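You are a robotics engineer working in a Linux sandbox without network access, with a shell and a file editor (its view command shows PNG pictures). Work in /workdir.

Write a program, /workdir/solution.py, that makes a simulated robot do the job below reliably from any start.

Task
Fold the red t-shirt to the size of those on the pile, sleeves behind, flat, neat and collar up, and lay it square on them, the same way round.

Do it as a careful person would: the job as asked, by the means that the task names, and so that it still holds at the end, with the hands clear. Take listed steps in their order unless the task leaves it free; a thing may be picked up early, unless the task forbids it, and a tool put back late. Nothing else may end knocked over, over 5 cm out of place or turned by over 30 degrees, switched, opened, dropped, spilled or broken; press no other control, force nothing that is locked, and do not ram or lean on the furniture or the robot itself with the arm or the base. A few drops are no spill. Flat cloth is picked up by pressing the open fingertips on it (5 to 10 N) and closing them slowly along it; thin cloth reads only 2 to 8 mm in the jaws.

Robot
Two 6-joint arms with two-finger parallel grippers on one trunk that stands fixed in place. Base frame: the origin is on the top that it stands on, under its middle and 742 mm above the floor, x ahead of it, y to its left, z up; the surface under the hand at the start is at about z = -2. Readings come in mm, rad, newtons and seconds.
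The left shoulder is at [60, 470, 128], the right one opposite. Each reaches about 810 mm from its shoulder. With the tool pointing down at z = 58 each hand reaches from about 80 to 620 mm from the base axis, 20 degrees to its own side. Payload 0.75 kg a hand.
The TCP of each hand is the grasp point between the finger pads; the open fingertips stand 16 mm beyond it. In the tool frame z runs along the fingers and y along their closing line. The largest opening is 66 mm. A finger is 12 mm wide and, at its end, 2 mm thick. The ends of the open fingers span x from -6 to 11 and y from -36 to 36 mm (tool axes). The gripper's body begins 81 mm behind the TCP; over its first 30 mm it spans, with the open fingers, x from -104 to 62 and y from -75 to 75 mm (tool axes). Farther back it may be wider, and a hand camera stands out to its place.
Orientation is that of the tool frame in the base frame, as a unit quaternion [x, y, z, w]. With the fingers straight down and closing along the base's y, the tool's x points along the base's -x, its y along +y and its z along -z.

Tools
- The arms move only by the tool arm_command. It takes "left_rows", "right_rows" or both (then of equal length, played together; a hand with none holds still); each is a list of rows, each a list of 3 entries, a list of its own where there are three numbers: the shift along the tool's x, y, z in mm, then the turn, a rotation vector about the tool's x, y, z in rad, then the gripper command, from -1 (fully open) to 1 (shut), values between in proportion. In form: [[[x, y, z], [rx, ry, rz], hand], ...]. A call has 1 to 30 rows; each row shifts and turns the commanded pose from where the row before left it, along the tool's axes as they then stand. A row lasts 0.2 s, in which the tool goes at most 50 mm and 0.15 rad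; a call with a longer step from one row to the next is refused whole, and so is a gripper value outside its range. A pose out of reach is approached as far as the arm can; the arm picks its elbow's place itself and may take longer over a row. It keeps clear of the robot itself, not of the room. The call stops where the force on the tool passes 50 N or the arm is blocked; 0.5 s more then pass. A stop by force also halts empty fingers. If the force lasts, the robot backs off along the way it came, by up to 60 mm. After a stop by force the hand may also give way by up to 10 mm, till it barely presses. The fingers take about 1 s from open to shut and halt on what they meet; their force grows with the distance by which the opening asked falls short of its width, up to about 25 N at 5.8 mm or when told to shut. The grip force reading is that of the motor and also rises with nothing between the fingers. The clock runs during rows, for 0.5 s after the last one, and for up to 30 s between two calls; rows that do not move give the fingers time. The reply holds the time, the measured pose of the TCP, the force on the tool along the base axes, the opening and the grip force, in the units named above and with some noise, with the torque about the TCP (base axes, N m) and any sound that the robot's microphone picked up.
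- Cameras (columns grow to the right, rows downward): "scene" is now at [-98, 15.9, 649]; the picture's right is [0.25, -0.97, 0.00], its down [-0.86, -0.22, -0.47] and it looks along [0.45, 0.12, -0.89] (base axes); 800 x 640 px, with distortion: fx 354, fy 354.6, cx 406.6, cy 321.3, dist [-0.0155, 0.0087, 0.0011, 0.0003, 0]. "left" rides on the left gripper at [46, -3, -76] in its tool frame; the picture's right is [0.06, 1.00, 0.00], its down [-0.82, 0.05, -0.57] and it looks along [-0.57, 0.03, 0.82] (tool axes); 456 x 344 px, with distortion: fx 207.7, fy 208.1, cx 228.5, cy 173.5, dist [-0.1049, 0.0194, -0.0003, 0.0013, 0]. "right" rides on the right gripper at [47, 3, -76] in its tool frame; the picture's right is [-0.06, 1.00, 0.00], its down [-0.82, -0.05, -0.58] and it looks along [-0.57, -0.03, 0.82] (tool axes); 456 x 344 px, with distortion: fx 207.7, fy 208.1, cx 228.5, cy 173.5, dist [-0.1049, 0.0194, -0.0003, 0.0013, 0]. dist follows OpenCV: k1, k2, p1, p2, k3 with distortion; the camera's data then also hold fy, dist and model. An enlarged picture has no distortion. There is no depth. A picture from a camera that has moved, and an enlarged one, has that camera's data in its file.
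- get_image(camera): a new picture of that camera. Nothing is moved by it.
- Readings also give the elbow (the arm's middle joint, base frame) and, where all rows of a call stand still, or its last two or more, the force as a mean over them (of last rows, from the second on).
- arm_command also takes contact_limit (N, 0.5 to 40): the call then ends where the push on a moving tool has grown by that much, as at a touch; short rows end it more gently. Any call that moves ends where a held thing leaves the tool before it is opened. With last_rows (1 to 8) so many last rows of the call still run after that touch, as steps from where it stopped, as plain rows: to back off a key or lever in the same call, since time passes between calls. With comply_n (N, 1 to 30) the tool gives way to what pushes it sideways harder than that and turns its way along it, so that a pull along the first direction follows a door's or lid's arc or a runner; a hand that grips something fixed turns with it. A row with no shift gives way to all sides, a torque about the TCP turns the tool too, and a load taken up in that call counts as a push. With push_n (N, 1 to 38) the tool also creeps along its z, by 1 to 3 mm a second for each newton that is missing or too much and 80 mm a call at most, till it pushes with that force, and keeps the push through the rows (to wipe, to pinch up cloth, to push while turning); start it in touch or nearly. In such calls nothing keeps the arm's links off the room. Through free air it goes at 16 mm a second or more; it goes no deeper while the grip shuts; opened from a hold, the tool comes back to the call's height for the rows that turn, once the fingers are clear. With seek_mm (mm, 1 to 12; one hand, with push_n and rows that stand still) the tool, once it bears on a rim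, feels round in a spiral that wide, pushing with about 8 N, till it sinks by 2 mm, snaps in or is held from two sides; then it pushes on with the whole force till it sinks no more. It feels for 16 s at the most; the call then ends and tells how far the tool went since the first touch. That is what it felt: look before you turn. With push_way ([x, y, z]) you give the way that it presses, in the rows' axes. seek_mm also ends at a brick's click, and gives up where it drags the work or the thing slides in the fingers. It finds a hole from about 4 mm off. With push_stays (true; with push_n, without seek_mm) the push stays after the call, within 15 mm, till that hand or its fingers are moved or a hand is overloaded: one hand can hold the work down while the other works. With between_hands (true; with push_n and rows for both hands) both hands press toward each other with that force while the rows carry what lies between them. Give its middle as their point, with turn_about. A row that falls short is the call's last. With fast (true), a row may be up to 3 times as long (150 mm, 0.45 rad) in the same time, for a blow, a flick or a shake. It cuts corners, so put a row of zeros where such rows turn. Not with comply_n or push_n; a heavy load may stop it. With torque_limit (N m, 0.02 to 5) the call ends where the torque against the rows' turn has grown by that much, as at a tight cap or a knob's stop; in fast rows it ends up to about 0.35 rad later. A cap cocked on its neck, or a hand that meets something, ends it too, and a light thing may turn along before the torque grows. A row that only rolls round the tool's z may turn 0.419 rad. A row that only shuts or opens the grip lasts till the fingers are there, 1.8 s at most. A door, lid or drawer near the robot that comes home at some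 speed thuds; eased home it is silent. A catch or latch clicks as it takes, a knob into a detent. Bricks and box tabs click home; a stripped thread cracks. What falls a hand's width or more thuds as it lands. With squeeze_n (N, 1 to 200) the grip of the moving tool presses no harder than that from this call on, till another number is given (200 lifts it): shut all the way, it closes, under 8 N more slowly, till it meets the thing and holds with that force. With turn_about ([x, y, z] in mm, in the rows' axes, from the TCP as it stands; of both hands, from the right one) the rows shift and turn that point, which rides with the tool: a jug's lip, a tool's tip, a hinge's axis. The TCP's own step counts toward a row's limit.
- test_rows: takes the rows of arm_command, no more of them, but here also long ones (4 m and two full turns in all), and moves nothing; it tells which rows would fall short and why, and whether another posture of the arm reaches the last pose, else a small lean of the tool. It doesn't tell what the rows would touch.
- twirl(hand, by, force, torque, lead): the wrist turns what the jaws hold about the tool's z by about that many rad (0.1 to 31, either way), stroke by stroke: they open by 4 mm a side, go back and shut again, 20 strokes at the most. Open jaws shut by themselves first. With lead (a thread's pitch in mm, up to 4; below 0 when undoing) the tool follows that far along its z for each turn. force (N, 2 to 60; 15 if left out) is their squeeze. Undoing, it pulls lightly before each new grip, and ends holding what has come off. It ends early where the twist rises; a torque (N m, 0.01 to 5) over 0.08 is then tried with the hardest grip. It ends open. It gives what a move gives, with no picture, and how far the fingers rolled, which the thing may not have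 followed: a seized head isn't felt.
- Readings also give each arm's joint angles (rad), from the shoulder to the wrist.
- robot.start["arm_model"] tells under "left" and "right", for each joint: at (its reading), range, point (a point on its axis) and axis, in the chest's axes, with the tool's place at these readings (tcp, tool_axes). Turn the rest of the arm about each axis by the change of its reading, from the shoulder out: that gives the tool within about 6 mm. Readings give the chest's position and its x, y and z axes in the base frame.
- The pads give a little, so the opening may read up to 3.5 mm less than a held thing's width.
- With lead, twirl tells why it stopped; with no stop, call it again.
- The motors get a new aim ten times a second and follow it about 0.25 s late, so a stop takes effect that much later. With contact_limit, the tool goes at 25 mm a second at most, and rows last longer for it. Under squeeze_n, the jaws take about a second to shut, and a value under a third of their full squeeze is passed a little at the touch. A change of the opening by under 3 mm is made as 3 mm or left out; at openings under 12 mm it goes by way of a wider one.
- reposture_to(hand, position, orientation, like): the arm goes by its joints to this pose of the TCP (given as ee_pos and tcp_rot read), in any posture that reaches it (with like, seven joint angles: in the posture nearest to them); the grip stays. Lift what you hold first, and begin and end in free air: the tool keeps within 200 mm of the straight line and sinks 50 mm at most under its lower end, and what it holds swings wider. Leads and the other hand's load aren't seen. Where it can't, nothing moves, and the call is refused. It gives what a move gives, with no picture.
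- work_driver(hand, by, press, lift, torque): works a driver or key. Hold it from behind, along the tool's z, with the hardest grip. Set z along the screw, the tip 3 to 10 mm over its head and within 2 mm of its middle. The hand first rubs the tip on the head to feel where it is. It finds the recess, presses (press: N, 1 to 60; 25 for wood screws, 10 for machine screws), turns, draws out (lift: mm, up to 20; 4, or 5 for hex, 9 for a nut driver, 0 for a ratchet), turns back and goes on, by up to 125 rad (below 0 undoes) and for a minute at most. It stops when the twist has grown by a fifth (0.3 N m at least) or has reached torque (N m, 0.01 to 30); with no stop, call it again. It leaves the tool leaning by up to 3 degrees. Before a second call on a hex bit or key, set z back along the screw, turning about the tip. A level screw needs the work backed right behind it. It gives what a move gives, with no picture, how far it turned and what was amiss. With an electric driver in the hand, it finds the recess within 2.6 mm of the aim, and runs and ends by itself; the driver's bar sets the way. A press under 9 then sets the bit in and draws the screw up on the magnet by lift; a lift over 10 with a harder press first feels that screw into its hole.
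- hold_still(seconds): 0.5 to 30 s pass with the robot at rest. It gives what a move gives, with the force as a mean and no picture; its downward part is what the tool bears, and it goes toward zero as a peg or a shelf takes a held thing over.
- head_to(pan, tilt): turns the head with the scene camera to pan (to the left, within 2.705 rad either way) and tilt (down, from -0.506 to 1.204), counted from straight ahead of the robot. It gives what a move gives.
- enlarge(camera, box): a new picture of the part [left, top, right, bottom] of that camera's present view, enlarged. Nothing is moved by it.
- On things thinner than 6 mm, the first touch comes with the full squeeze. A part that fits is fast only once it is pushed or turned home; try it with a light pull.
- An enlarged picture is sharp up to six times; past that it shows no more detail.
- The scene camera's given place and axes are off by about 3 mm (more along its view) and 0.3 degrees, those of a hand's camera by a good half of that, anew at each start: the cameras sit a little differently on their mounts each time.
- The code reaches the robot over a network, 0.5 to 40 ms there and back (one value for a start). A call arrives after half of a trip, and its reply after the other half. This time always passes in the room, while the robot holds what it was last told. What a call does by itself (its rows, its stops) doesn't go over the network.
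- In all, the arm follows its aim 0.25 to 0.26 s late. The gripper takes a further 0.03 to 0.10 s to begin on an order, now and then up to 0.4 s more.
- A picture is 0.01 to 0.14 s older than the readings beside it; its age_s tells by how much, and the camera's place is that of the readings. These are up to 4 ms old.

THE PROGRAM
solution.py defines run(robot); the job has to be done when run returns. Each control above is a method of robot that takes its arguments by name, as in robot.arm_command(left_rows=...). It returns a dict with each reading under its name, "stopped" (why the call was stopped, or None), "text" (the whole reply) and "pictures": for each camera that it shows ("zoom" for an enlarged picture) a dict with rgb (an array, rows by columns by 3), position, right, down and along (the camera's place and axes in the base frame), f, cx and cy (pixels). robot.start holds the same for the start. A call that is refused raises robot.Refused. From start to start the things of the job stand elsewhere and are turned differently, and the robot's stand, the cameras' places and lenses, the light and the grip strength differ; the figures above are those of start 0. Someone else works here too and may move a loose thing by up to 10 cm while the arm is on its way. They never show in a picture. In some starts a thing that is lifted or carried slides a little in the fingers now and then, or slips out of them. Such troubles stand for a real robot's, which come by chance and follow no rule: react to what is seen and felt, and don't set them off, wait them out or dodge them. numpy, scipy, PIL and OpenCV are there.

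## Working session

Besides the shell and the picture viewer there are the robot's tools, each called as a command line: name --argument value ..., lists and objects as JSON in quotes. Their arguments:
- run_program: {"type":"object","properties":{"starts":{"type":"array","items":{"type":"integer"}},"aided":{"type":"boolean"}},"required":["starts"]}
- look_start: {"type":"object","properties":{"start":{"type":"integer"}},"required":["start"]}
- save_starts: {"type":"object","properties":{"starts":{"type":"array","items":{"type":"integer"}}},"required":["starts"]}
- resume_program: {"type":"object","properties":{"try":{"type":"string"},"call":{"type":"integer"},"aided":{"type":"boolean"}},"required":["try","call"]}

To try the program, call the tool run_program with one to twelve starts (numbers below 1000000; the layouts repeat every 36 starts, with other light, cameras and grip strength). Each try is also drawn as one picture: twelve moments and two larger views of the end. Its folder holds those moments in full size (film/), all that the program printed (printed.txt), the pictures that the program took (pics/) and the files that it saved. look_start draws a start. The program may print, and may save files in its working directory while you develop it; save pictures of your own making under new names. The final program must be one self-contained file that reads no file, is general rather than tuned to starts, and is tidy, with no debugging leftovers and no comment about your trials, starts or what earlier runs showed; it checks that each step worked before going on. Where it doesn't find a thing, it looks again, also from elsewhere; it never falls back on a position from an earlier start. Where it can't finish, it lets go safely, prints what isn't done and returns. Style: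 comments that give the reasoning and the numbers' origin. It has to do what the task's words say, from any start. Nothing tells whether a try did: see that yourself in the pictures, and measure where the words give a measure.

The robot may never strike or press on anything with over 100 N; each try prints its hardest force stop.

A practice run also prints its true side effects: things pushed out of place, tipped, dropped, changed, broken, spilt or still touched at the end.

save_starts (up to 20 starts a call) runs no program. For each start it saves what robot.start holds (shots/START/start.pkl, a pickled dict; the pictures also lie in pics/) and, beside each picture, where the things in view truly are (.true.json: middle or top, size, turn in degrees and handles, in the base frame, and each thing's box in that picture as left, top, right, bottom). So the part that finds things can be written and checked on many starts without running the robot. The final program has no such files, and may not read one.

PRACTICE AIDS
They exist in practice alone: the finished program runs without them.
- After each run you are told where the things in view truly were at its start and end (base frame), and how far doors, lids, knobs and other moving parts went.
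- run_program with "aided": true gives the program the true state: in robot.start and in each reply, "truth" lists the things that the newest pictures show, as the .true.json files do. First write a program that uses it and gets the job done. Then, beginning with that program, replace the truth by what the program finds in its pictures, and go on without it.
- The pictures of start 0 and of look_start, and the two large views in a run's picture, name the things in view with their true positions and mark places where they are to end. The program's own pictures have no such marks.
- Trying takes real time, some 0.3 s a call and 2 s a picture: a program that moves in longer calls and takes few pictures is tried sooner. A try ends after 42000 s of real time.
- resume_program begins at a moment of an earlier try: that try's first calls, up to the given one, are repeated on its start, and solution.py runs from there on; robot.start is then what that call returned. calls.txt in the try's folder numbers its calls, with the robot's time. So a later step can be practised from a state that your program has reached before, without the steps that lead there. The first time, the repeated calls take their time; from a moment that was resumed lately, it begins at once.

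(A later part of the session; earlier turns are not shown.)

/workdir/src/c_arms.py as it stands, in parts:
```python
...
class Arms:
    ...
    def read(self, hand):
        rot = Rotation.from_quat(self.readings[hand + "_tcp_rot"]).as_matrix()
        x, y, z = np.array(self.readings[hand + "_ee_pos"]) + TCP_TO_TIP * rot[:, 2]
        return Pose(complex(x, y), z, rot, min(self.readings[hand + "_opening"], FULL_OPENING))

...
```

```bash
cd /workdir && sed -n 260,520p src/d_job.py; cat src/z_dev.py exp/e3.py exp/e4.py exp/e5.py mk.sh
```

```text
            wanted = {hand: wanted[hand] for hand in ways}

    def release(self, hands, wipe=None, opening=26):
        """Open, stroke the pinched edge flat in the direction `wipe`, and draw back."""
        ways = {}
        for hand in hands:
            opened = self.arms.aim[hand].moved(opening=opening)
            wiped = opened.moved(wipe[hand] if wipe else 0)
            ways[hand] = [opened, wiped, withdrawn(hand, wiped, 80)]
        self.arms.move(ways, step=[20, 14, 40])

    def let_go(self):
        """After a mishap: lower what is still held, trailing it so that it stays spread, and clear the hands."""
        arms = self.arms
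        holding = [hand for hand in HANDS if arms.holds(hand)]
        empty = [hand for hand in HANDS if hand not in holding]
        if empty:
            self.release(empty)
            self.park(empty)
        if holding:
            middle = np.mean([arms.aim[hand].place for hand in holding])
            high = min(arms.aim[hand].z for hand in holding) > 150
            shift = choose_landing(self.obstacles, 300).origin - 30 - middle if high else 0
            arms.move({hand: [carrying(hand, arms.aim[hand].place + part * shift, z,
                                       easy_facing(hand, arms.aim[hand].place + shift, arms.aim[hand].facing))
                              for part, z in ((0.4, arms.aim[hand].z), (1, TABLE_Z + 35))] for hand in holding})
            self.release(holding)
            self.park(holding)

    # ---- spreading the shirt out

    def spread(self):
        """Lift the shirt and lay it down till it lies flat and face up, hem toward the robot."""
        for _ in range(MOST_LAYS):
            outline, picture = self.see_shirt()
            chest = find_chest(picture)
            if find_flat(outline, chest):
                return
            self.survey()
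            try:
                corners = find_hem_corners(outline, chest)
                grips = corners and share_out([Grip(place - 7 * out, out, 32, 0.7) for place, out, _ in corners])
                if grips and plan_pinch(grips):
                    self.lay_by_hem(grips, outline)
                else:
                    self.lay_by_corners(picture.shirt(7) or outline, chest)
            except Failed as trouble:
                print("Starting over:", trouble)
                self.let_go()
        raise Failed("the shirt would not lie flat")

    def lay_by_corners(self, outline, chest):
        """Hanging from both cuffs, the shirt falls open. They lie to either side of the chest; where
        that doesn't show, two corners far apart are mostly cuffs or hem corners, and bring out the others."""
        def worth(pair):
            (a, _, bend_a), (b, _, bend_b) = pair
            again = len(self.laid_at) and all(np.abs(self.laid_at - corner).min() < 70 for corner in (a, b))
            if chest:
                return abs(chest.own(a).imag - chest.own(b).imag) + 0.4 * sum(min(chest.own(c).real, 0) for c in (a, b))
            return abs(a - b) + 40 * (min(bend_a, 1.6) + min(bend_b, 1.6)) - 300 * again

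        free = [corner for corner in outline.corners() if self.obstacles.query(xy(corner[0] + 10 * corner[1]))[0] > 12]
        for pair in sorted(combinations(free, 2), key=worth, reverse=True):
            grips = share_out([Grip(place - 10 * out, out, 38, 0.7) for place, out, _ in pair])
            if plan_pinch(grips):
                break
        else:
            raise Failed("no two corners of the shirt are in reach")
        self.pinch(grips, outline)
        hanger = self.hang(choose_landing(self.obstacles, 400), 470)
        hanger.lay(choose_landing(self.obstacles, hanger.span))
        self.laid_at = np.array([self.arms.aim[hand].place for hand in HANDS])
        self.release(HANDS, opening=36)
        self.park()

    def lay_by_hem(self, grips, outline):
        """Hanging from its hem corners the shirt is a plain sheet, and is laid down as one."""
        self.pinch(grips, outline)
        bed = choose_bed(self.taken)
        hanger = self.hang(bed, 2 * HEM.imag - 10)
        hanger.go([(bed.along(ahead), z) for ahead, z in ((435, HANG_Z), (430, 425), (210, 195), (10, TABLE_Z + 10))])
        self.laid_at = np.array([self.arms.aim[hand].place for hand in HANDS])
        self.release(HANDS, wipe={hand: bed.ahead * (-8 + 8j * SIDE[hand]) for hand in HANDS}, opening=32)
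        self.park()

    def hang(self, end, widest):
        """Lift the pinched shirt clear of the table and draw its top edge straight."""
        hanger = Hanger(self.arms, end, EASY_ROLL)
        above = Frame(270 + 1j * end.origin.imag, 1)
        hanger.lift(above)
        for _ in range(5):
            slack = self.slack()
            if slack < 4 or hanger.span >= widest:
                break
            hanger.span = min(hanger.span + min(slack, 110), widest)
            hanger.go([(above, HANG_Z)], step=25)
        return hanger

    def slack(self):
        """How much longer the sagging top edge of the hanging shirt is than the way between the hands."""
        left, right = (self.arms.read(hand) for hand in HANDS)
        span, parts, drops = abs(right.place - left.place), np.linspace(0.15, 0.85, 15), np.arange(0, 220, 3)
        picture = self.picture("scene")
        places = left.place + parts * (right.place - left.place)
        cloth = picture.sample(picture.red | picture.yellow, places[:, None], (left.z + right.z) / 2 - TABLE_Z - drops)
        sag = drops[cloth.argmax(axis=1)]
        return np.sort(np.hypot(parts * span, sag) + np.hypot((1 - parts) * span, sag))[-2] - span

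    # ---- folding

    def halve(self):
        """Lift the shirt at its sides, half way up, and lay it down toward the robot: the hem goes under the collar."""
        outline, picture = self.see_shirt()
        waist = find_flat(outline, find_chest(picture))
        if waist is None:
            raise Failed("the shirt no longer lies flat")
        grips = {}
        for hand in HANDS:
            across = 1j * SIDE[hand] * waist.ahead
            grips[hand] = Grip(outline.edge(waist.origin + HEM.imag * across, across) - 5 * across, across, 30, 0.2,
                               waist.ahead)
        self.pinch(grips, outline)
        goal = choose_workplace(self.taken)
        hanger = Hanger(self.arms, goal, FULL_ROLL)
        hanger.go([(hanger.start, 150)], step=35)
        hanger.span = max(hanger.span, 2 * HEM.imag - 36)
        hanger.go([(hanger.start, 280), (goal.along(320), 280)], step=35)
        # Going more forward than down drags the lower half straight under the upper one.
        hanger.go([(goal.along(ahead), TABLE_Z + z) for ahead, z in ((310, 205), (200, 110), (100, 45), (0, 10))], step=35)
        self.release(HANDS, wipe={hand: 10j * SIDE[hand] * goal.ahead for hand in HANDS}, opening=30)
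        self.park()
        return goal

    def stack(self, laid):
        """Lift the halved shirt by the line of its left side fold and lay it on the pile with both sides under it."""
        outline, picture = self.see_shirt(6)
        half = find_halved(outline, find_chest(picture), laid)
        ahead = half.frame.ahead
        shoulder = outline.edge(half.frame.at(half.length - 20 + 1j * CREASE), ahead)
        fold = outline.edge(half.frame.at(1j * CREASE), -ahead)
        grips = {"left": Grip(fold + 3 * ahead, -ahead, 38, 0.2, -1j * ahead),
                 "right": Grip(shoulder - 14 * ahead, ahead, 50, 0.2, 1j * ahead)}
        pile = self.see_pile()
        self.pinch(grips, outline)
        middle = half.frame.own((grips["left"].place + grips["right"].place) / 2).real - half.length / 2

        def station(across, z, tilt):
            return Frame(pile.frame.at(middle + 1j * across), 1j * pile.frame.axis), TABLE_Z + PILE_HEIGHT + z, -tilt

        hanger = Hanger(self.arms, station(*ZIGZAG[-1])[0], FULL_ROLL)
        hanger.span += 3
        hanger.go([(hanger.start.along(-20), 110), (hanger.start.along(-80), 260), (hanger.start.along(-100), 385)], step=35)
        hanger.go([station(*ZIGZAG[0])], step=35)
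        self.glance(pile)
        for point in ZIGZAG[1:]:
            hanger.go([station(*point)], step=28)
            self.glance(pile)
        self.release(HANDS, wipe={hand: -10 * SIDE[hand] * pile.frame.ahead for hand in HANDS}, opening=34)
        self.park(aside=560)
        return self.see_top(pile)

    def glance(self, pile):
        pass

    # ---- sliding the pile

    def see_top(self, below):
        return fit_box(self.see_shirt(PILE_HEIGHT + 16)[0], below.frame.axis)

    def fetch_pile(self):
        """Slide the pile to its berth. Tells whether it is there."""
        for _ in range(6):
            pile = self.see_pile()
            if near(pile.frame, BERTH, 22, 0.18):
                return True
            poses = plan_slide(pile, BERTH, 12, cKDTree(xy(np.r_[self.see_shirt()[0].filled(), ROBOT_FEET])))
            if poses is None:
                break
            self.home = self.home or pile.frame
            self.shove(poses)
        return False

    def shove(self, poses):
        """Push with the right hand's open fingertips, just clear of the table, along `poses`."""
        arms = self.arms
        arms.approach({"right": poses[0].moved(up=25)}, 130)
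        try:
            arms.touch_down(["right"])
        except Failed:
            pass        # over the table's edge; its height is known well enough without
        z = max(arms.read("right").z, TABLE_Z + 2) + 6
        way = [pose._replace(z=z) for pose in poses]
        arms.move({"right": [arms.aim["right"]._replace(z=z)] + way[1:]}, step=20)
        arms.move({"right": [withdrawn("right", way[-1], 150)]})
        self.park(["right"], 600)


def share_out(grips):
    """Of two grips, the one farther left goes to the left hand."""
    return dict(zip(HANDS, sorted(grips, key=lambda grip: -grip.place.imag)))


def easy_facing(hand, place, facing, roll=EASY_ROLL):
    """`facing`, or the nearest to it that keeps the wrist's roll within `roll`."""
    away = unit(place - SHOULDER[hand])
    return away * turn(np.clip(np.angle(facing / away), -roll, roll))


class Hanger:
    """Both hands carrying the cloth by two corners, as one rigid bar. `end` is where they will let go."""

    def __init__(self, arms, end, roll):
        self.arms, self.end = arms, end
        left, right = (arms.read(hand).place for hand in HANDS)
        self.span = abs(left - right)
        self.start = Frame((left + right) / 2, -1j * unit(left - right))
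        self.facing = {}
        for hand in HANDS:
            facing = arms.aim[hand].facing / self.start.axis * end.axis
            self.facing[hand] = easy_facing(hand, self.place(hand, end), facing, roll) / end.axis

    def place(self, hand, frame):
        return frame.at(0.5j * SIDE[hand] * self.span)

    def poses(self, frame, z, tilt=0):
        return carrying_both([self.place(hand, frame) for hand in HANDS], z,
                             [self.facing[hand] * frame.axis for hand in HANDS], tilt * frame.axis)

    def go(self, stations, step=46):
        poses = [self.poses(*station) for station in stations]
        self.arms.move(dict(zip(HANDS, zip(*poses))), step=step)
        if not all(self.arms.holds(hand) for hand in HANDS):
            raise Failed("the cloth slipped out of the fingers")

    def lift(self, above):
        """Straight up at first, so that nothing is dragged; then up to the full height."""
        places, facings = zip(*((self.arms.read(hand).place, self.arms.aim[hand].facing) for hand in HANDS))
        places = np.array(places) + 0.05 * (np.mean(places) - places)
        self.arms.move({hand: [pose] for hand, pose in zip(HANDS, carrying_both(places, 130, facings))})
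        half_way = Frame((self.start.origin + above.origin) / 2, unit(self.start.axis + above.axis))
        self.go([(half_way, 320), (above, HANG_Z)])

    def lay(self, end):
        """Go forward a little faster than down: the cloth then lays itself out under the hands."""
        run = next(back for back in range(470, 0, -10) if (self.place("right", end) - back * end.axis).real > 75
                   and abs(self.place("left", end) - back * end.axis - SHOULDER["left"]) > 145)
        self.go([(Frame(end.at(-part * run), end.axis), 10 + part * 385) for part in np.linspace(1, 0, 7)])


def run(robot):
    job = Job(robot)
    job.survey()


# ================= DEV ONLY =================
import os, sys, time, pickle, traceback
from PIL import Image
START = int(os.getcwd().split('start')[-1]) if 'start' in os.getcwd() else -1
T0 = time.time(); D = {'n': 0, 'truth': [], 'raw': None, 'view': None, 'h': 0}
def c2(z): return f"({z.real:.0f},{z.imag:.0f})"
class Spy:
    def __init__(s, rb): s.rb = rb; s.start = rb.start; s.Refused = rb.Refused; s.calls = 0
    def __getattr__(s, name):
        f = getattr(s.rb, name)
        def g(**kw):
            r = f(**kw); s.calls += 1
            if r.get('pictures'):
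                D['raw'] = list(r['pictures'].values())[0]
                if kw.get('camera') == 'scene': D['truth'] = r.get('truth') or []
            if name == 'arm_command':
                st = [x.name for x in traceback.extract_stack()[:-1] if x.name not in ('move', 'play', 'g', 'w')][-2:]
                hs = [h for h in HANDS if h + '_rows' in kw]
                ex = [l.replace('approached as far as the arm can', '')[:170] for l in r['text'].split('\n') if 'reach' in l or 'sound' in l or 'short' in l]
                sp = (r['stopped'] or '').replace('the force on the tool changed by as much as was asked', 'touch').split(';')[0]
                print(f"#{s.calls} [{time.time()-T0:.0f} {r['time']:.1f}] {'/'.join(st)} n{len(kw[hs[0]+'_rows'])}", *[f"| {h[0]} {np.round(np.array(r[h+'_ee_pos'])+16*Rotation.from_quat(r[h+'_tcp_rot']).as_matrix()[:,2]).astype(int)} F{np.round(r[h+'_contact_force']).astype(int)} o{r[h+'_opening']}" for h in hs], sp, ex or '')
            return r
        return g
def topv(raw, x0, x1, y0, y1, z, s=1.):
    p = Picture(raw); X, Y = np.meshgrid(np.arange(x1, x0, -s), np.arange(y1, y0, -s), indexing='ij')
    P = (np.stack([X, Y, np.full(X.shape, z)], -1) - p.position) @ p.axes.T; x, y = P[..., 0] / P[..., 2], P[..., 1] / P[..., 2]
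    r2 = x * x + y * y; k = 1 + p.distortion[0] * r2 + p.distortion[1] * r2 * r2
    return cv2.remap(raw['rgb'], (p.lens[0, 0] * x * k + p.lens[0, 2]).astype(np.float32), (p.lens[1, 1] * y * k + p.lens[1, 2]).astype(np.float32), cv2.INTER_LINEAR)
def wrap(cls, name):
    def deco(fn):
        old = getattr(cls, name)
        def w(*a, **k): return fn(old, *a, **k)
        setattr(cls, name, w); return fn
    return deco
def red_truth(): return next((t for t in D['truth'] if t['name'] == 'red t-shirt'), None)
@wrap(Job, 'see_shirt')
def _(old, s, height=3):
    o, p = old(s, height); D['n'] += 1; t = red_truth(); n = f"t{D['n']:02d}"
    pickle.dump((D['raw'], t, D['truth']), open(n + '.pkl', 'wb'))
    lo = complex(o.points.real.min(), o.points.imag.min()); hi = complex(o.points.real.max(), o.points.imag.max()); m = (lo + hi) / 2
    R = 300 if max((hi - lo).real, (hi - lo).imag) > 310 else 175; sc = R / 250
    x1, y1 = m.real + R, m.imag + R; tv = topv(D['raw'], x1 - 2 * R + .01, x1, y1 - 2 * R + .01, y1, TABLE_Z + height, sc).copy()
    P = lambda z: (int((y1 - z.imag) / sc), int((x1 - z.real) / sc))
    for x in range(0, 700, 100): cv2.putText(tv, f'-{x}', (0, P(x + 0j)[1] + 4), 0, .4, (0, 160, 255))
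    for y in range(-700, 700, 100): cv2.putText(tv, f'|{y}', (P(y * 1j)[0] - 2, 495), 0, .4, (0, 160, 255))
    if t and 'own_corners' in t:
        for i, c in enumerate(t['own_corners'] + [t['neck']]): q = P(complex(*c[:2])); cv2.circle(tv, q, 3, (0, 0, 255), -1); cv2.putText(tv, str(i), q, 0, .5, (0, 0, 255))
    D['view'] = (n, tv, P); Image.fromarray(tv).save(n + '.png')
    print('LOOK', n, f'call {s.robot.calls} area {o.area/1000:.0f}', t and {k: (np.array(v).astype(int).tolist() if k != 'lies_open' else v) for k, v in t.items() if k not in ('name', 'box', 'corners')})
    return o, p
@wrap(Job, 'pinch')
def _(old, s, grips, outline, *a, **k):
    n, tv, P = D['view']; poses = plan_pinch(grips)
    for h, g in grips.items():
        cv2.line(tv, P(g.place - g.outward * g.opening / 2), P(g.place + g.outward * g.opening / 2), (0, 255, 0) if h == 'left' else (0, 255, 255), 2)
        print('PINCH', h, c2(g.place), f'out {np.degrees(np.angle(g.outward)):.0f}', poses and f'facing {np.degrees(np.angle(poses[h].facing)):.0f} lean {poses[h].lean:.2f}')
    Image.fromarray(tv).save(n + '.png')
    return old(s, grips, outline, *a, **k)
@wrap(Job, 'sight')
def _(old, s, hand, grip, outline, floor):
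    r = old(s, hand, grip, outline, floor); D['h'] += 1; now = s.arms.read(hand)
    print('  sight', hand, f"h{D['h']:02d}", r is not None and c2(r), f'floor {floor:.0f}')
    x1, y1 = grip.place.real + 75, grip.place.imag + 75; tv = topv(D['raw'], x1 - 149.9, x1, y1 - 149.9, y1, floor + outline.height, .6).copy()
    P = lambda z: (int((y1 - z.imag) / .6), int((x1 - z.real) / .6))
    for q in outline.points + (r or 0): cv2.circle(tv, P(q), 1, (0, 0, 255) if r is not None else (255, 0, 255), -1)
    cv2.circle(tv, P(grip.place + (r or 0)), 3, (0, 255, 0), -1); cv2.circle(tv, P(now.place), 3, (255, 255, 0), -1)
    Image.fromarray(tv).save(f"h{D['h']:02d}.png"); return r
@wrap(Job, 'slack')
def _(old, s):
    r = old(s); print(f"  slack {r:.0f} span {abs(s.arms.read('left').place-s.arms.read('right').place):.0f}"); return r
def own_truth(f):
    t = red_truth(); return t and [c2(f.own(complex(*q[:2]))) + f'{q[2]:.0f}' for q in t['own_corners'] + [t['neck']]]
@wrap(Job, 'glance')
def _(old, s, pile):
    s.picture('scene'); print('  glance', [c2(pile.frame.own(s.arms.read(h).place)) + f'{s.arms.read(h).z:.0f} o{s.arms.read(h).opening}' for h in HANDS], own_truth(pile.frame))
_ff = find_flat
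def find_flat(o, chest):
    r = _ff(o, chest); hem = find_square_end(o, 190)
    if hem: print('FLAT', bool(r), f'{abs(hem.axis):.2f} len {hem.own(o.points).real.max():.0f} free {free_length(o, hem):.0f}', chest and c2(hem.own(chest.origin)), own_truth(r or hem))
    return r
_fh = find_halved
def find_halved(o, chest, laid):
    r = _fh(o, chest, laid); print('HALF', c2(laid.own(r.frame.origin)), f'{np.degrees(np.angle(r.frame.axis / laid.axis)):.0f}', np.round(r[1:]), chest and c2(r.frame.own(chest.origin)), own_truth(r.frame)); return r
@wrap(Job, 'see_pile')
def _(old, s):
    b = old(s); print('PILE', c2(b.frame.origin), f'{np.degrees(np.angle(b.frame.axis)):.0f} {b.length:.0f}x{b.width:.0f}', [(t['name'][7:12], t['centre']) for t in D['truth'] if 'folded' in t['name']]); return b
@wrap(Job, 'see_top')
def _(old, s, below):
    b = old(s, below); print('TOP', c2(b.frame.origin), f'{np.degrees(np.angle(b.frame.axis)):.0f} {b.length:.0f}x{b.width:.0f}', [(t['name'][7:12], t['centre']) for t in D['truth'] if 'folded' in t['name']]); return b
_run = run
def run(robot):
    sys.stdout = open('log.txt', 'w', buffering=1)
    try: (globals().get('experiment') or _run)(Spy(robot))
    except Exception: traceback.print_exc(file=sys.stdout)
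RUN = int(os.getcwd().split('/')[-1].split('_')[0])
V = {31: [(115,350,0),(-95,140,0),(-30,50,0),(60,30,0),(85,22,0)],
     32: [(115,350,.8),(-95,140,.8),(-30,50,.8),(60,30,.8),(92,20,.8)]}
def tr(job, mid, tag):
    job.picture('scene'); t = red_truth()
    print(tag, [c2(mid.own(job.arms.read(h).place)) + f'{job.arms.read(h).z:.0f}' for h in HANDS], t and [c2(mid.own(complex(*q[:2]))) + f'{q[2]:.0f}' for q in t['own_corners'] + [t['neck']]])
def experiment(robot):
    job = Job(robot); arms = job.arms; job.gaze = GAZES[0]
    for h in HANDS: arms.aim[h] = arms.aim[h].moved(up=10, opening=0)
    ax = turn(np.radians(-23)); m = (arms.aim['left'].place + arms.aim['right'].place) / 2
    mid = Frame(m - 90j * ax, ax); span = abs(arms.aim['left'].place - arms.aim['right'].place) + 3
    fac = [arms.aim[h].facing for h in HANDS]
    for a, z, t in V[RUN]:
        poses = carrying_both([mid.at(span / 2 + 1j * a), mid.at(-span / 2 + 1j * a)], TABLE_Z + z + 5, fac, -1j * ax * t)
        arms.move({h: [p] for h, p in zip(HANDS, poses)}, step=28); tr(job, mid, (a, z))
    job.release(HANDS, wipe={h: 10 * SIDE[h] * ax for h in HANDS}, opening=34); job.park()
    outline, _ = job.see_shirt(16); b = fit_box(outline, mid.axis); print('BOX', c2(mid.own(b.frame.origin)), round(b.length), round(b.width)); tr(job, mid, 'end')
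def experiment(robot):
    job = Job(robot); job.park(aside=600); job.survey()
    print('FETCH', job.fetch_pile())
    for _ in range(5):
        pile = job.see_pile()
        if not job.home or near(pile.frame, job.home, 25, .2): break
        poses = plan_slide(pile, job.home, 15, cKDTree(xy(ROBOT_FEET)))
        if not poses: print('NO PLAN'); break
        job.shove(poses)
@wrap(Job, 'shove')
def _(old, s, p):
    print(f'PUSH {c2(p[0].place)}->{c2(p[-2].place)} f{np.degrees(np.angle(p[0].facing)):4.0f}>{np.degrees(np.angle(p[-1].facing)):4.0f} l{p[0].lean:.2f}'); return old(s, p)
MOST_LAYS = 6
def experiment(robot):
    job = Job(robot); job.park(aside=600)
    print('FETCH', job.fetch_pile())
    job.spread()
    print('FETCH', job.fetch_pile()); job.survey()
    laid = job.halve()
    job.stack(laid)
    print('END', own_truth(BERTH))
@wrap(Job, 'shove')
def _(old, s, p):
    print(f'PUSH {c2(p[0].place)}->{c2(p[-2].place)} f{np.degrees(np.angle(p[0].facing)):4.0f}>{np.degrees(np.angle(p[-1].facing)):4.0f} l{p[0].lean:.2f}'); return old(s, p)
#!/bin/bash
# mk.sh [exp file] : dev build ; mk.sh final : clean build
cd /workdir
if [ "$1" = final ]; then cat src/[a-y]_*.py > solution.py; else cat src/[a-y]_*.py src/z_dev.py $1 > solution.py; fi
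python3 -m py_compile solution.py && wc -l solution.py
```

```bash
cd /workdir && cat dev/sum.sh dev/last.sh dev/mont.py; ls runs/034_start0 runs/034_start0/pics | head -120; grep -h -E "^(HALF|FLAT|TOP|END|PILE)" runs/034_start{0,8}/log.txt | cut -c1-330
```

```text
#!/bin/bash
for d in $(ls -d /workdir/runs/$1_start* | sort -V); do echo "=== ${d##*/}"; grep -vE "^(#|LOOK|PINCH|  sight|  slack|  glance|HEM|MID|    |  File|Traceback)" $d/log.txt | sed 's/Frame(origin=.*j)) //; s/approached as far as the arm can//' | cut -c1-${2:-150} | uniq; done
#!/bin/bash
# last.sh RUN N cols width : the last N top views of every start
F=""; for d in $(ls -d /workdir/runs/$1_start* | sort -V); do F="$F $(ls $d/t??.png | tail -$2)"; done; python3 /workdir/dev/mont.py $3 $4 $F
import sys,glob,os
from PIL import Image, ImageDraw
def mont(files,out,cols=3,w=600):
    ims=[Image.open(f).convert('RGB') for f in files]
    h=max(int(w*i.height/i.width) for i in ims); h=min(h,int(w*1.0))
    rows=(len(ims)+cols-1)//cols
    W=Image.new('RGB',(cols*w,rows*h))
    for k,(f,i) in enumerate(zip(files,ims)):
        s=min(w/i.width,h/i.height); i=i.resize((int(i.width*s),int(i.height*s)),Image.LANCZOS)
        ImageDraw.Draw(i).text((3,3),'/'.join(f.split('/')[-3:]).replace('pics/','').replace('runs/','')[:-4],fill=(255,255,0),stroke_width=1,stroke_fill=(0,0,0))
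        W.paste(i,((k%cols)*w,(k//cols)*h))
    W.save(out)
if __name__=='__main__':
    cols,w=int(sys.argv[1]),int(sys.argv[2])
    fs=[f for f in sys.argv[3:] if 'pics/000_' not in f]
    mont(fs,'/workdir/v/m.png',cols,w); print(len(fs))
runs/034_start0:
calls.txt
film
film.png
h01.png
h02.png
h03.png
h04.png
h05.png
h06.png
h07.png
h08.png
h09.png
h10.png
h11.png
h12.png
h13.png
h14.png
h15.png
h16.png
h17.png
h18.png
h19.png
h20.png
h21.png
h22.png
h23.png
h24.png
log.txt
pics
printed.txt
solution.py
t01.pkl
t01.png
t02.pkl
t02.png
t03.pkl
t03.png
t04.pkl
t04.png
t05.pkl
t05.png
t06.pkl
t06.png
t07.pkl
t07.png
t08.pkl
t08.png

runs/034_start0/pics:
000_left.json
000_left.png
000_right.json
000_right.png
000_scene.json
000_scene.png
005_scene.json
005_scene.png
006_zoom.json
006_zoom.png
007_scene.json
007_scene.png
008_zoom.json
008_zoom.png
017_scene.json
017_scene.png
018_zoom.json
018_zoom.png
019_scene.json
019_scene.png
020_zoom.json
020_zoom.png
021_scene.json
021_scene.png
024_left.json
024_left.png
025_right.json
025_right.png
030_left.json
030_left.png
031_right.json
031_right.png
034_left.json
034_left.png
035_right.json
035_right.png
040_scene.json
040_scene.png
042_scene.json
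042_scene.png
044_scene.json
044_scene.png
050_scene.json
050_scene.png
051_zoom.json
051_zoom.png
052_scene.json
052_scene.png
054_left.json
054_left.png
055_right.json
055_right.png
061_left.json
061_left.png
062_right.json
062_right.png
067_scene.json
067_scene.png
069_scene.json
069_scene.png
071_scene.json
071_scene.png
073_scene.json
073_scene.png
079_scene.json
079_scene.png
080_zoom.json
080_zoom.png
081_scene.json
081_scene.png
PILE (298,-173) 12 217x181 []
PILE (288,-248) -27 220x177 [('green', [289.0, -248.0, 28.0]), ('blue ', [297.0, -246.0, 8.0])]
FLAT False 1.01 len 369 free 249 (269,1) ['(3,142)0', '(-0,-146)11', '(325,-178)2', '(252,187)25', '(328,-47)6']
FLAT True 1.01 len 443 free 250 (263,3) ['(-219,149)9', '(-221,-149)11', '(117,-181)1', '(66,171)-1', '(196,-5)0']
PILE (288,-248) -27 220x177 [('green', [289.0, -248.0, 28.0]), ('blue ', [297.0, -246.0, 8.0])]
FLAT True 1.01 len 443 free 249 (263,3) ['(-219,149)9', '(-221,-149)11', '(117,-181)1', '(66,171)-1', '(196,-5)0']
HALF (-15,8) 2 [225.] (55,4) ['(196,155)1', '(199,-166)1', '(133,-194)1', '(80,183)-1', '(207,-8)6']
PILE (288,-248) -27 221x177 [('green', [289.0, -248.0, 28.0]), ('blue ', [297.0, -246.0, 8.0])]
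TOP (286,-259) -29 234x180 [('green', [290.0, -242.0, 26.0]), ('blue ', [298.0, -241.0, 7.0])]
END ['(82,3)46', '(92,-11)46', '(44,6)38', '(22,-42)54', '(111,7)51']
PILE (307,-375) 21 214x181 [('green', [306.0, -364.0, 24.0]), ('blue ', [309.0, -356.0, 5.0])]
PILE (311,-259) -17 219x175 [('green', [312.0, -256.0, 24.0]), ('blue ', [319.0, -253.0, 5.0])]
PILE (284,-247) -23 213x180 [('green', [284.0, -246.0, 24.0]), ('blue ', [291.0, -243.0, 5.0])]
FLAT True 0.99 len 448 free 251 (264,1) ['(-218,139)6', '(-220,-138)7', '(73,-159)-4', '(88,210)-4', '(200,-5)2']
PILE (284,-247) -23 213x180 [('green', [284.0, -246.0, 24.0]), ('blue ', [291.0, -243.0, 5.0])]
FLAT True 0.99 len 448 free 251 (264,1) ['(-218,139)6', '(-220,-138)7', '(73,-159)-4', '(88,210)-4', '(200,-5)2']
HALF (-18,4) 2 [243.] (72,9) ['(159,151)9', '(170,-150)6', '(108,-189)-4', '(99,203)-4', '(227,1)1']
PILE (284,-247) -23 213x180 [('green', [284.0, -246.0, 24.0]), ('blue ', [291.0, -243.0, 5.0])]
TOP (274,-217) -53 310x198 [('green', [285.0, -237.0, 23.0]), ('blue ', [292.0, -236.0, 4.0])]
END ['(-123,14)-4', '(-54,118)18', '(35,-3)35', '(24,15)52', '(107,16)47']
```

```bash
cd /workdir && bash dev/last.sh 034 1 4 400; ls v | head -30
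```

```text
12
m.png
m1.png
sheet0.png
sheet1.png
sheet2.png
```

View /workdir/v/m.png

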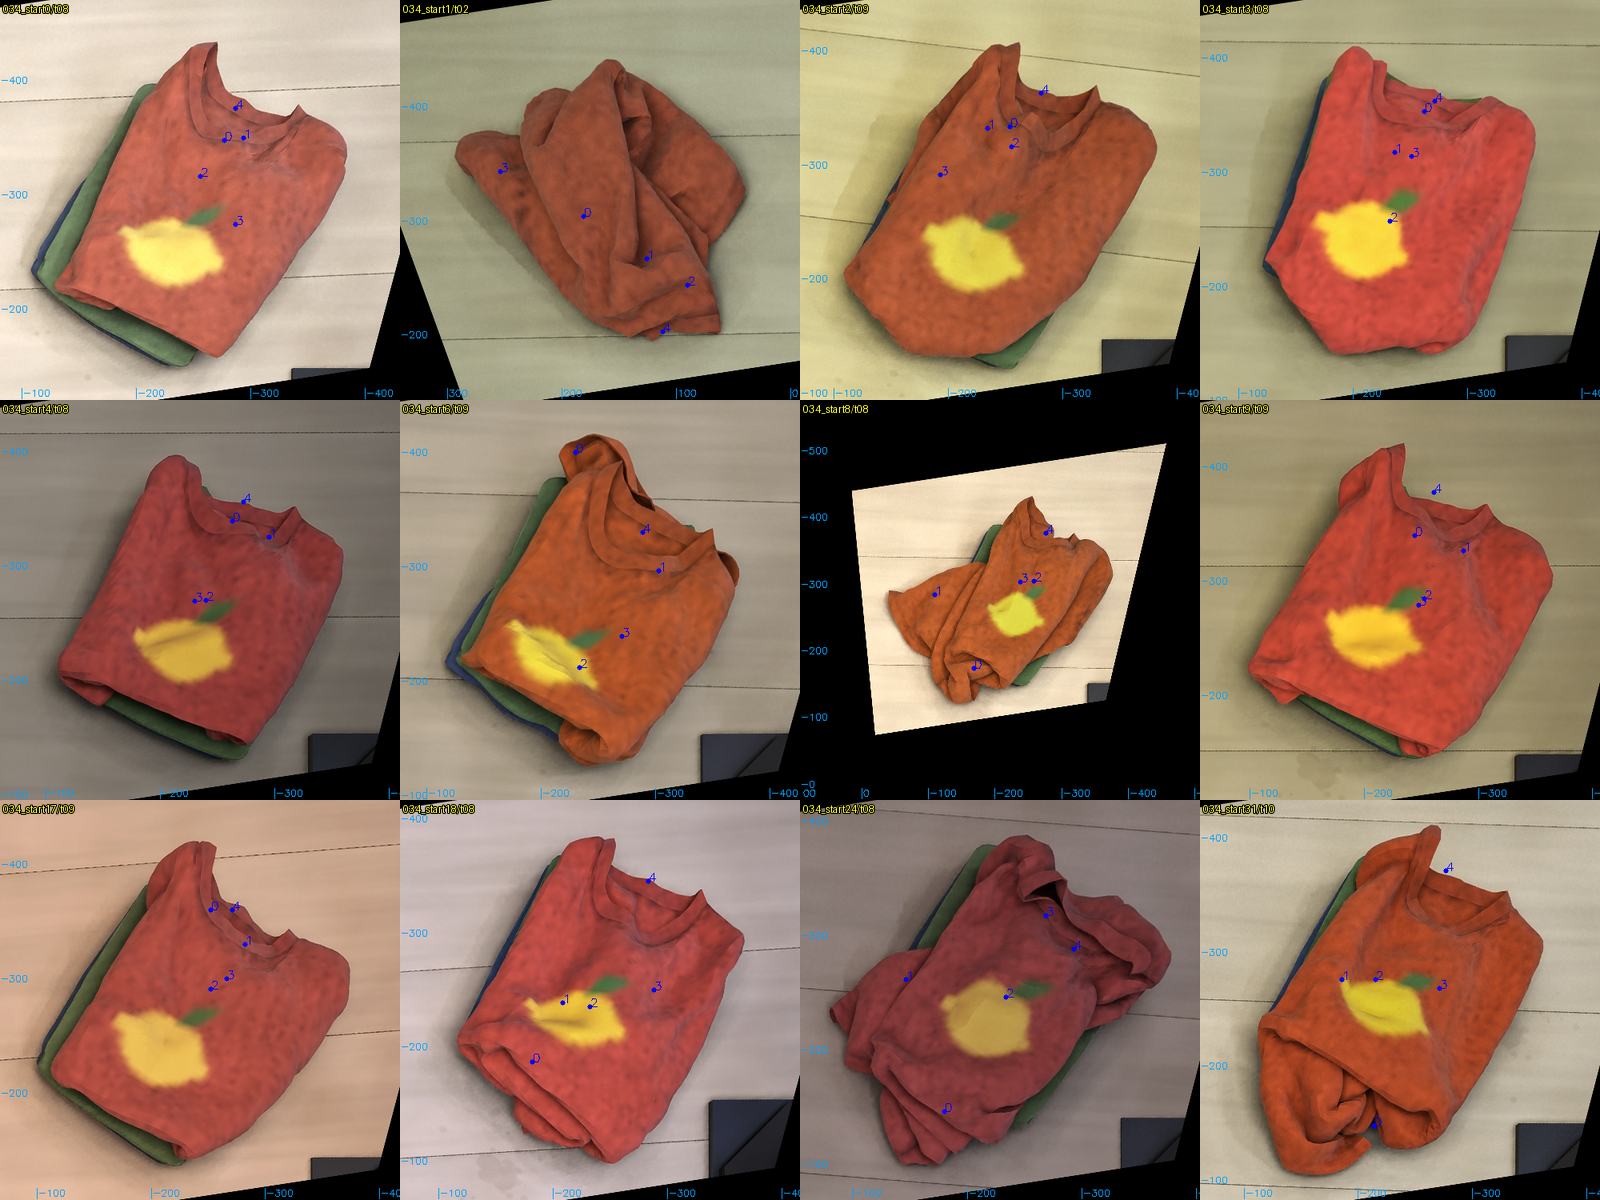

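```bash
cd /workdir && cat > dev/t_half.py <<'E'
import re,sys,glob,numpy as np
for d in sorted(glob.glob(f'runs/{sys.argv[1]}_start*'),key=lambda s:int(s.split('start')[1])):
    L=open(d+'/log.txt').read().split('\n')
    for i,l in enumerate(L):
        if not l.startswith('HALF'): continue
        j=max(k for k in range(i) if L[k].startswith('FLAT True'))
        P=lambda l:np.array([complex(float(a),float(b)) for a,b in re.findall(r'\((-?\d+),(-?\d+)\)',l)])
        f,h=P(L[j]),P(l)
        s=[x.split()[1][0]+x.split()[3] for x in L[j:i] if x.startswith('  sight')]
        print(d.split('start')[1].rjust(3),f'flat lemon {f[0].real:.0f} hem {f[1].real:.0f} {f[2].real:.0f} neck {f[5].real:.0f} | fold {h[0].real:.0f} lemon {h[1].real:.0f} hem {h[2].real:.0f} {h[3].real:.0f} neck {h[6].real:.0f} | neck shift {h[0].real+h[6].real-f[5].real:.0f} hemloss {-f[1].real-h[0].real-h[2].real:.0f} {-f[2].real-h[0].real-h[3].real:.0f} total {f[5].real-(f[1]+f[2]).real/2-h[6].real-(h[2]+h[3]).real/2:.0f}',*s)
E
python3 dev/t_half.py 034; grep -n -A32 "FLAT True" runs/034_start8/log.txt | tail -40 | cut -c1-220
```

```text
  0 flat lemon 263 hem -219 -221 neck 196 | fold -15 lemon 55 hem 196 199 neck 207 | neck shift -4 hemloss 38 37 total 12 l(-13,-13) r(-4,4) l(-1,-9) r(-2,7)
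  2 flat lemon 265 hem -216 -218 neck 203 | fold -28 lemon 61 hem 200 177 neck 223 | neck shift -8 hemloss 44 69 total 8 l(2,-10) r(-1,-10) l(-2,-11) r(0,-6) l(-5,-11) r(-2,-9)
  3 flat lemon 264 hem -225 -230 neck 193 | fold -21 lemon 54 hem 135 194 neck 203 | neck shift -11 hemloss 111 57 total 53 l(-9,-7) r(-5,3) l(-2,-6) r(-2,4)
  4 flat lemon 260 hem -220 -220 neck 202 | fold -17 lemon 52 hem 209 183 neck 213 | neck shift -6 hemloss 28 54 total 13 l(-5,-5) r(-3,-5) l(-1,-6) r(1,-4) r(2,-9)
  6 flat lemon 266 hem -225 -225 neck 195 | fold -12 lemon 44 hem 218 183 neck 191 | neck shift -16 hemloss 19 54 total 28 l(0,5) r(3,2) l(5,4) r(1,7) r(2,3)
  8 flat lemon 264 hem -218 -220 neck 200 | fold -18 lemon 72 hem 159 170 neck 227 | neck shift 9 hemloss 77 68 total 28 l(-7,-3) r(-9,7) l(-0,-3) r(-4,8)
  9 flat lemon 262 hem -216 -217 neck 202 | fold -23 lemon 61 hem 198 188 neck 221 | neck shift -4 hemloss 41 52 total 4 l(-1,0) r(-2,-4) l(1,0) r(1,-4) l(0,-5) l(0,-5)
 17 flat lemon 263 hem -212 -214 neck 205 | fold -23 lemon 61 hem 200 193 neck 209 | neck shift -19 hemloss 35 44 total 12 l(1,-2) r(-2,7) l(-1,-1) r(-3,7) l(2,2)
 18 flat lemon 268 hem -221 -227 neck 199 | fold -13 lemon 54 hem 194 184 neck 215 | neck shift 3 hemloss 40 56 total 19 l(-5,2) r(-10,3) l(1,1) r(-1,6) l(-1,1)
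 24 flat lemon 262 hem -199 -206 neck 211 | fold -18 lemon 63 hem 174 181 neck 228 | neck shift -1 hemloss 43 43 total 8 l(6,5) r(10,7) l(-1,6) r(8,7) l(-0,8)
 31 flat lemon 266 hem -223 -225 neck 197 | fold -8 lemon 59 hem 192 166 neck 207 | neck shift 2 hemloss 39 67 total 35 l(1,8) r(0,9) l(1,5) r(1,10)
65:FLAT True 0.99 len 448 free 251 (264,1) ['(-218,139)6', '(-220,-138)7', '(73,-159)-4', '(88,210)-4', '(200,-5)2']
66-PILE (284,-247) -23 213x180 [('green', [284.0, -246.0, 24.0]), ('blue ', [291.0, -243.0, 5.0])]
67-FETCH True
68-LOOK t06 call 74 area 143 {'centre': [366, 79, 1], 'top_z': 32, 'own_corners': [[173, 249, 6], [127, -24, 7], [413, -92, -4], [487, 270, -4]], 'lies_open': 0.91, 'neck': [563, 40, 2]}
69:FLAT True 0.99 len 448 free 251 (264,1) ['(-218,139)6', '(-220,-138)7', '(73,-159)-4', '(88,210)-4', '(200,-5)2']
70-PINCH left (391,229) out 81 facing -9 lean 0.00
71-PINCH right (341,-77) out -99 facing -9 lean 0.00
72-#75 [830 96.8] pinch/approach n15 | l [398 228  36] F[ 0 -1  2] o29.1 | r [342 -79  28] F[1 1 3] o31.8  
73-  sight left h11 (-7,-3) floor -4
74-  sight right h12 (-9,7) floor -4
75-#78 [832 97.7] _/pinch n1 | l [392 226  25] F[1 0 3] o29.1 | r [333 -72  16] F[1 1 2] o31.8  
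76-#79 [850 99.5] pinch/touch_down n8 | l [390 228  -1] F[ 0 -1 -1] o29.1 | r [334 -70  -3] F[-1 -2  1] o29.1 stopped in row 7 (right hand): touch 
77-#80 [868 100.9] pinch/touch_down n5 | l [393 225  -1] F[2 0 4] o29.1 stopped in row 4 (left hand): touch 
78-#81 [876 101.6] _/pinch n1 | l [393 225  -1] F[ 6 -4 10] o28.9 | r [335 -70  -4] F[ 2  3 10] o28.7  
79-  sight left h13 (-0,-3) floor -3
80-  sight right h14 (-4,8) floor -5
81-#84 [914 103.8] _/pinch n1 | l [391 223  -2] F[ 5 -5  9] o2.4 | r [335 -68  -4] F[2 4 7] o2.4  
82-#85 [945 105.3] halve/go n5 | l [388 224 140] F[ 1 -2 -3] o2.4 | r [333 -68 138] F[ 0  0 -3] o2.2  
83-#86 [1002 108.1] halve/go n11 | l [550  76 275] F[-8  7 -5] o2.4 | r [ 343 -128  275] F[6 6 4] o2.2  
84-#87 [1068 111.8] halve/go n16 | l [327 302   7] F[ 5 -3 -2] o2.4 | r [122  98   5] F[  0 -11   0] o2.2  
85-#88 [1097 113.7] halve/release n5 | l [332 312  82] F[ 1 -1 -4] o30.3 | r [113  86  68] F[ 0  1 -3] o30.3  
86-#89 [1102 117.6] halve/park n17 | l [245 470 228] F[ 1  0 -3] o30.3 | r [ 250 -467  229] F[3 0 2] o30.3  
87-LOOK t07 call 91 area 81 {'centre': [287, 148, 4], 'top_z': 30, 'own_corners': [[435, 215, 9], [235, -10, 6], [163, 4, -4], [427, 294, -4]], 'lies_open': 0.53, 'neck': [381, 60, 1]}
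88-HALF (-18,4) 2 [243.] (72,9) ['(159,151)9', '(170,-150)6', '(108,-189)-4', '(99,203)-4', '(227,1)1']
89-PILE (284,-247) -23 213x180 [('green', [284.0, -246.0, 24.0]), ('blue ', [291.0, -243.0, 5.0])]
90-PINCH left (273,268) out 136 facing -134 lean 0.00
91-PINCH right (421,127) out -44 facing 46 lean 0.65
92-#94 [1114 122.8] pinch/approach n20 | l [278 267  37] F[0 0 1] o38.2 | r [428 127  21] F[ -6 -10   0] o50.2  
93-  sight left h15 (-4,8) floor -4
94-  sight right h16 (-7,10) floor -4
95-#97 [1128 123.7] _/pinch n1 | l [274 275  25] F[ 1 -1  1] o38.2 | r [421 137  11] F[-5 -9  0] o50.2  
96-#98 [1158 125.4] pinch/touch_down n9 | l [274 276   5] F[ 3 -2 -3] o38.4 | r [423 141   5] F[0 1 3] o50.2 stopped in row 6 (right hand): touch 
97-#99 [1188 126.8] pinch/touch_down n6 | l [275 275   1] F[ 2 -2  2] o38.6 stopped in row 4 (left hand): touch 
98-#100 [1203 127.5] _/pinch n1 | l [275 275   0] F[ 3 -2  7] o38.2 | r [423 142   4] F[4 8 8] o50.2  
99-  sight left h17 (-4,10) floor -2
100-  sight right h18 (-5,11) floor -5
101-#103 [1242 129.2] pinch/correct n5 | l [266 278   1] F[ 0 -1  3] o38.4  
```

```bash
cd /workdir && F=""; for s in 0 4 9 17 2 3 6 8 18 24 31; do F="$F $(ls runs/034_start$s/pics/*_right.png | tail -1)"; done; python3 dev/mont.py 4 456 $F; cp v/m.png v/m1.png; F=""; for s in 0 4 9 17 2 3 6 8 18 24 31; do F="$F $(ls runs/034_start$s/t??.png | tail -2 | head -1)"; done; python3 dev/mont.py 4 500 $F
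```

```text
11
11
```

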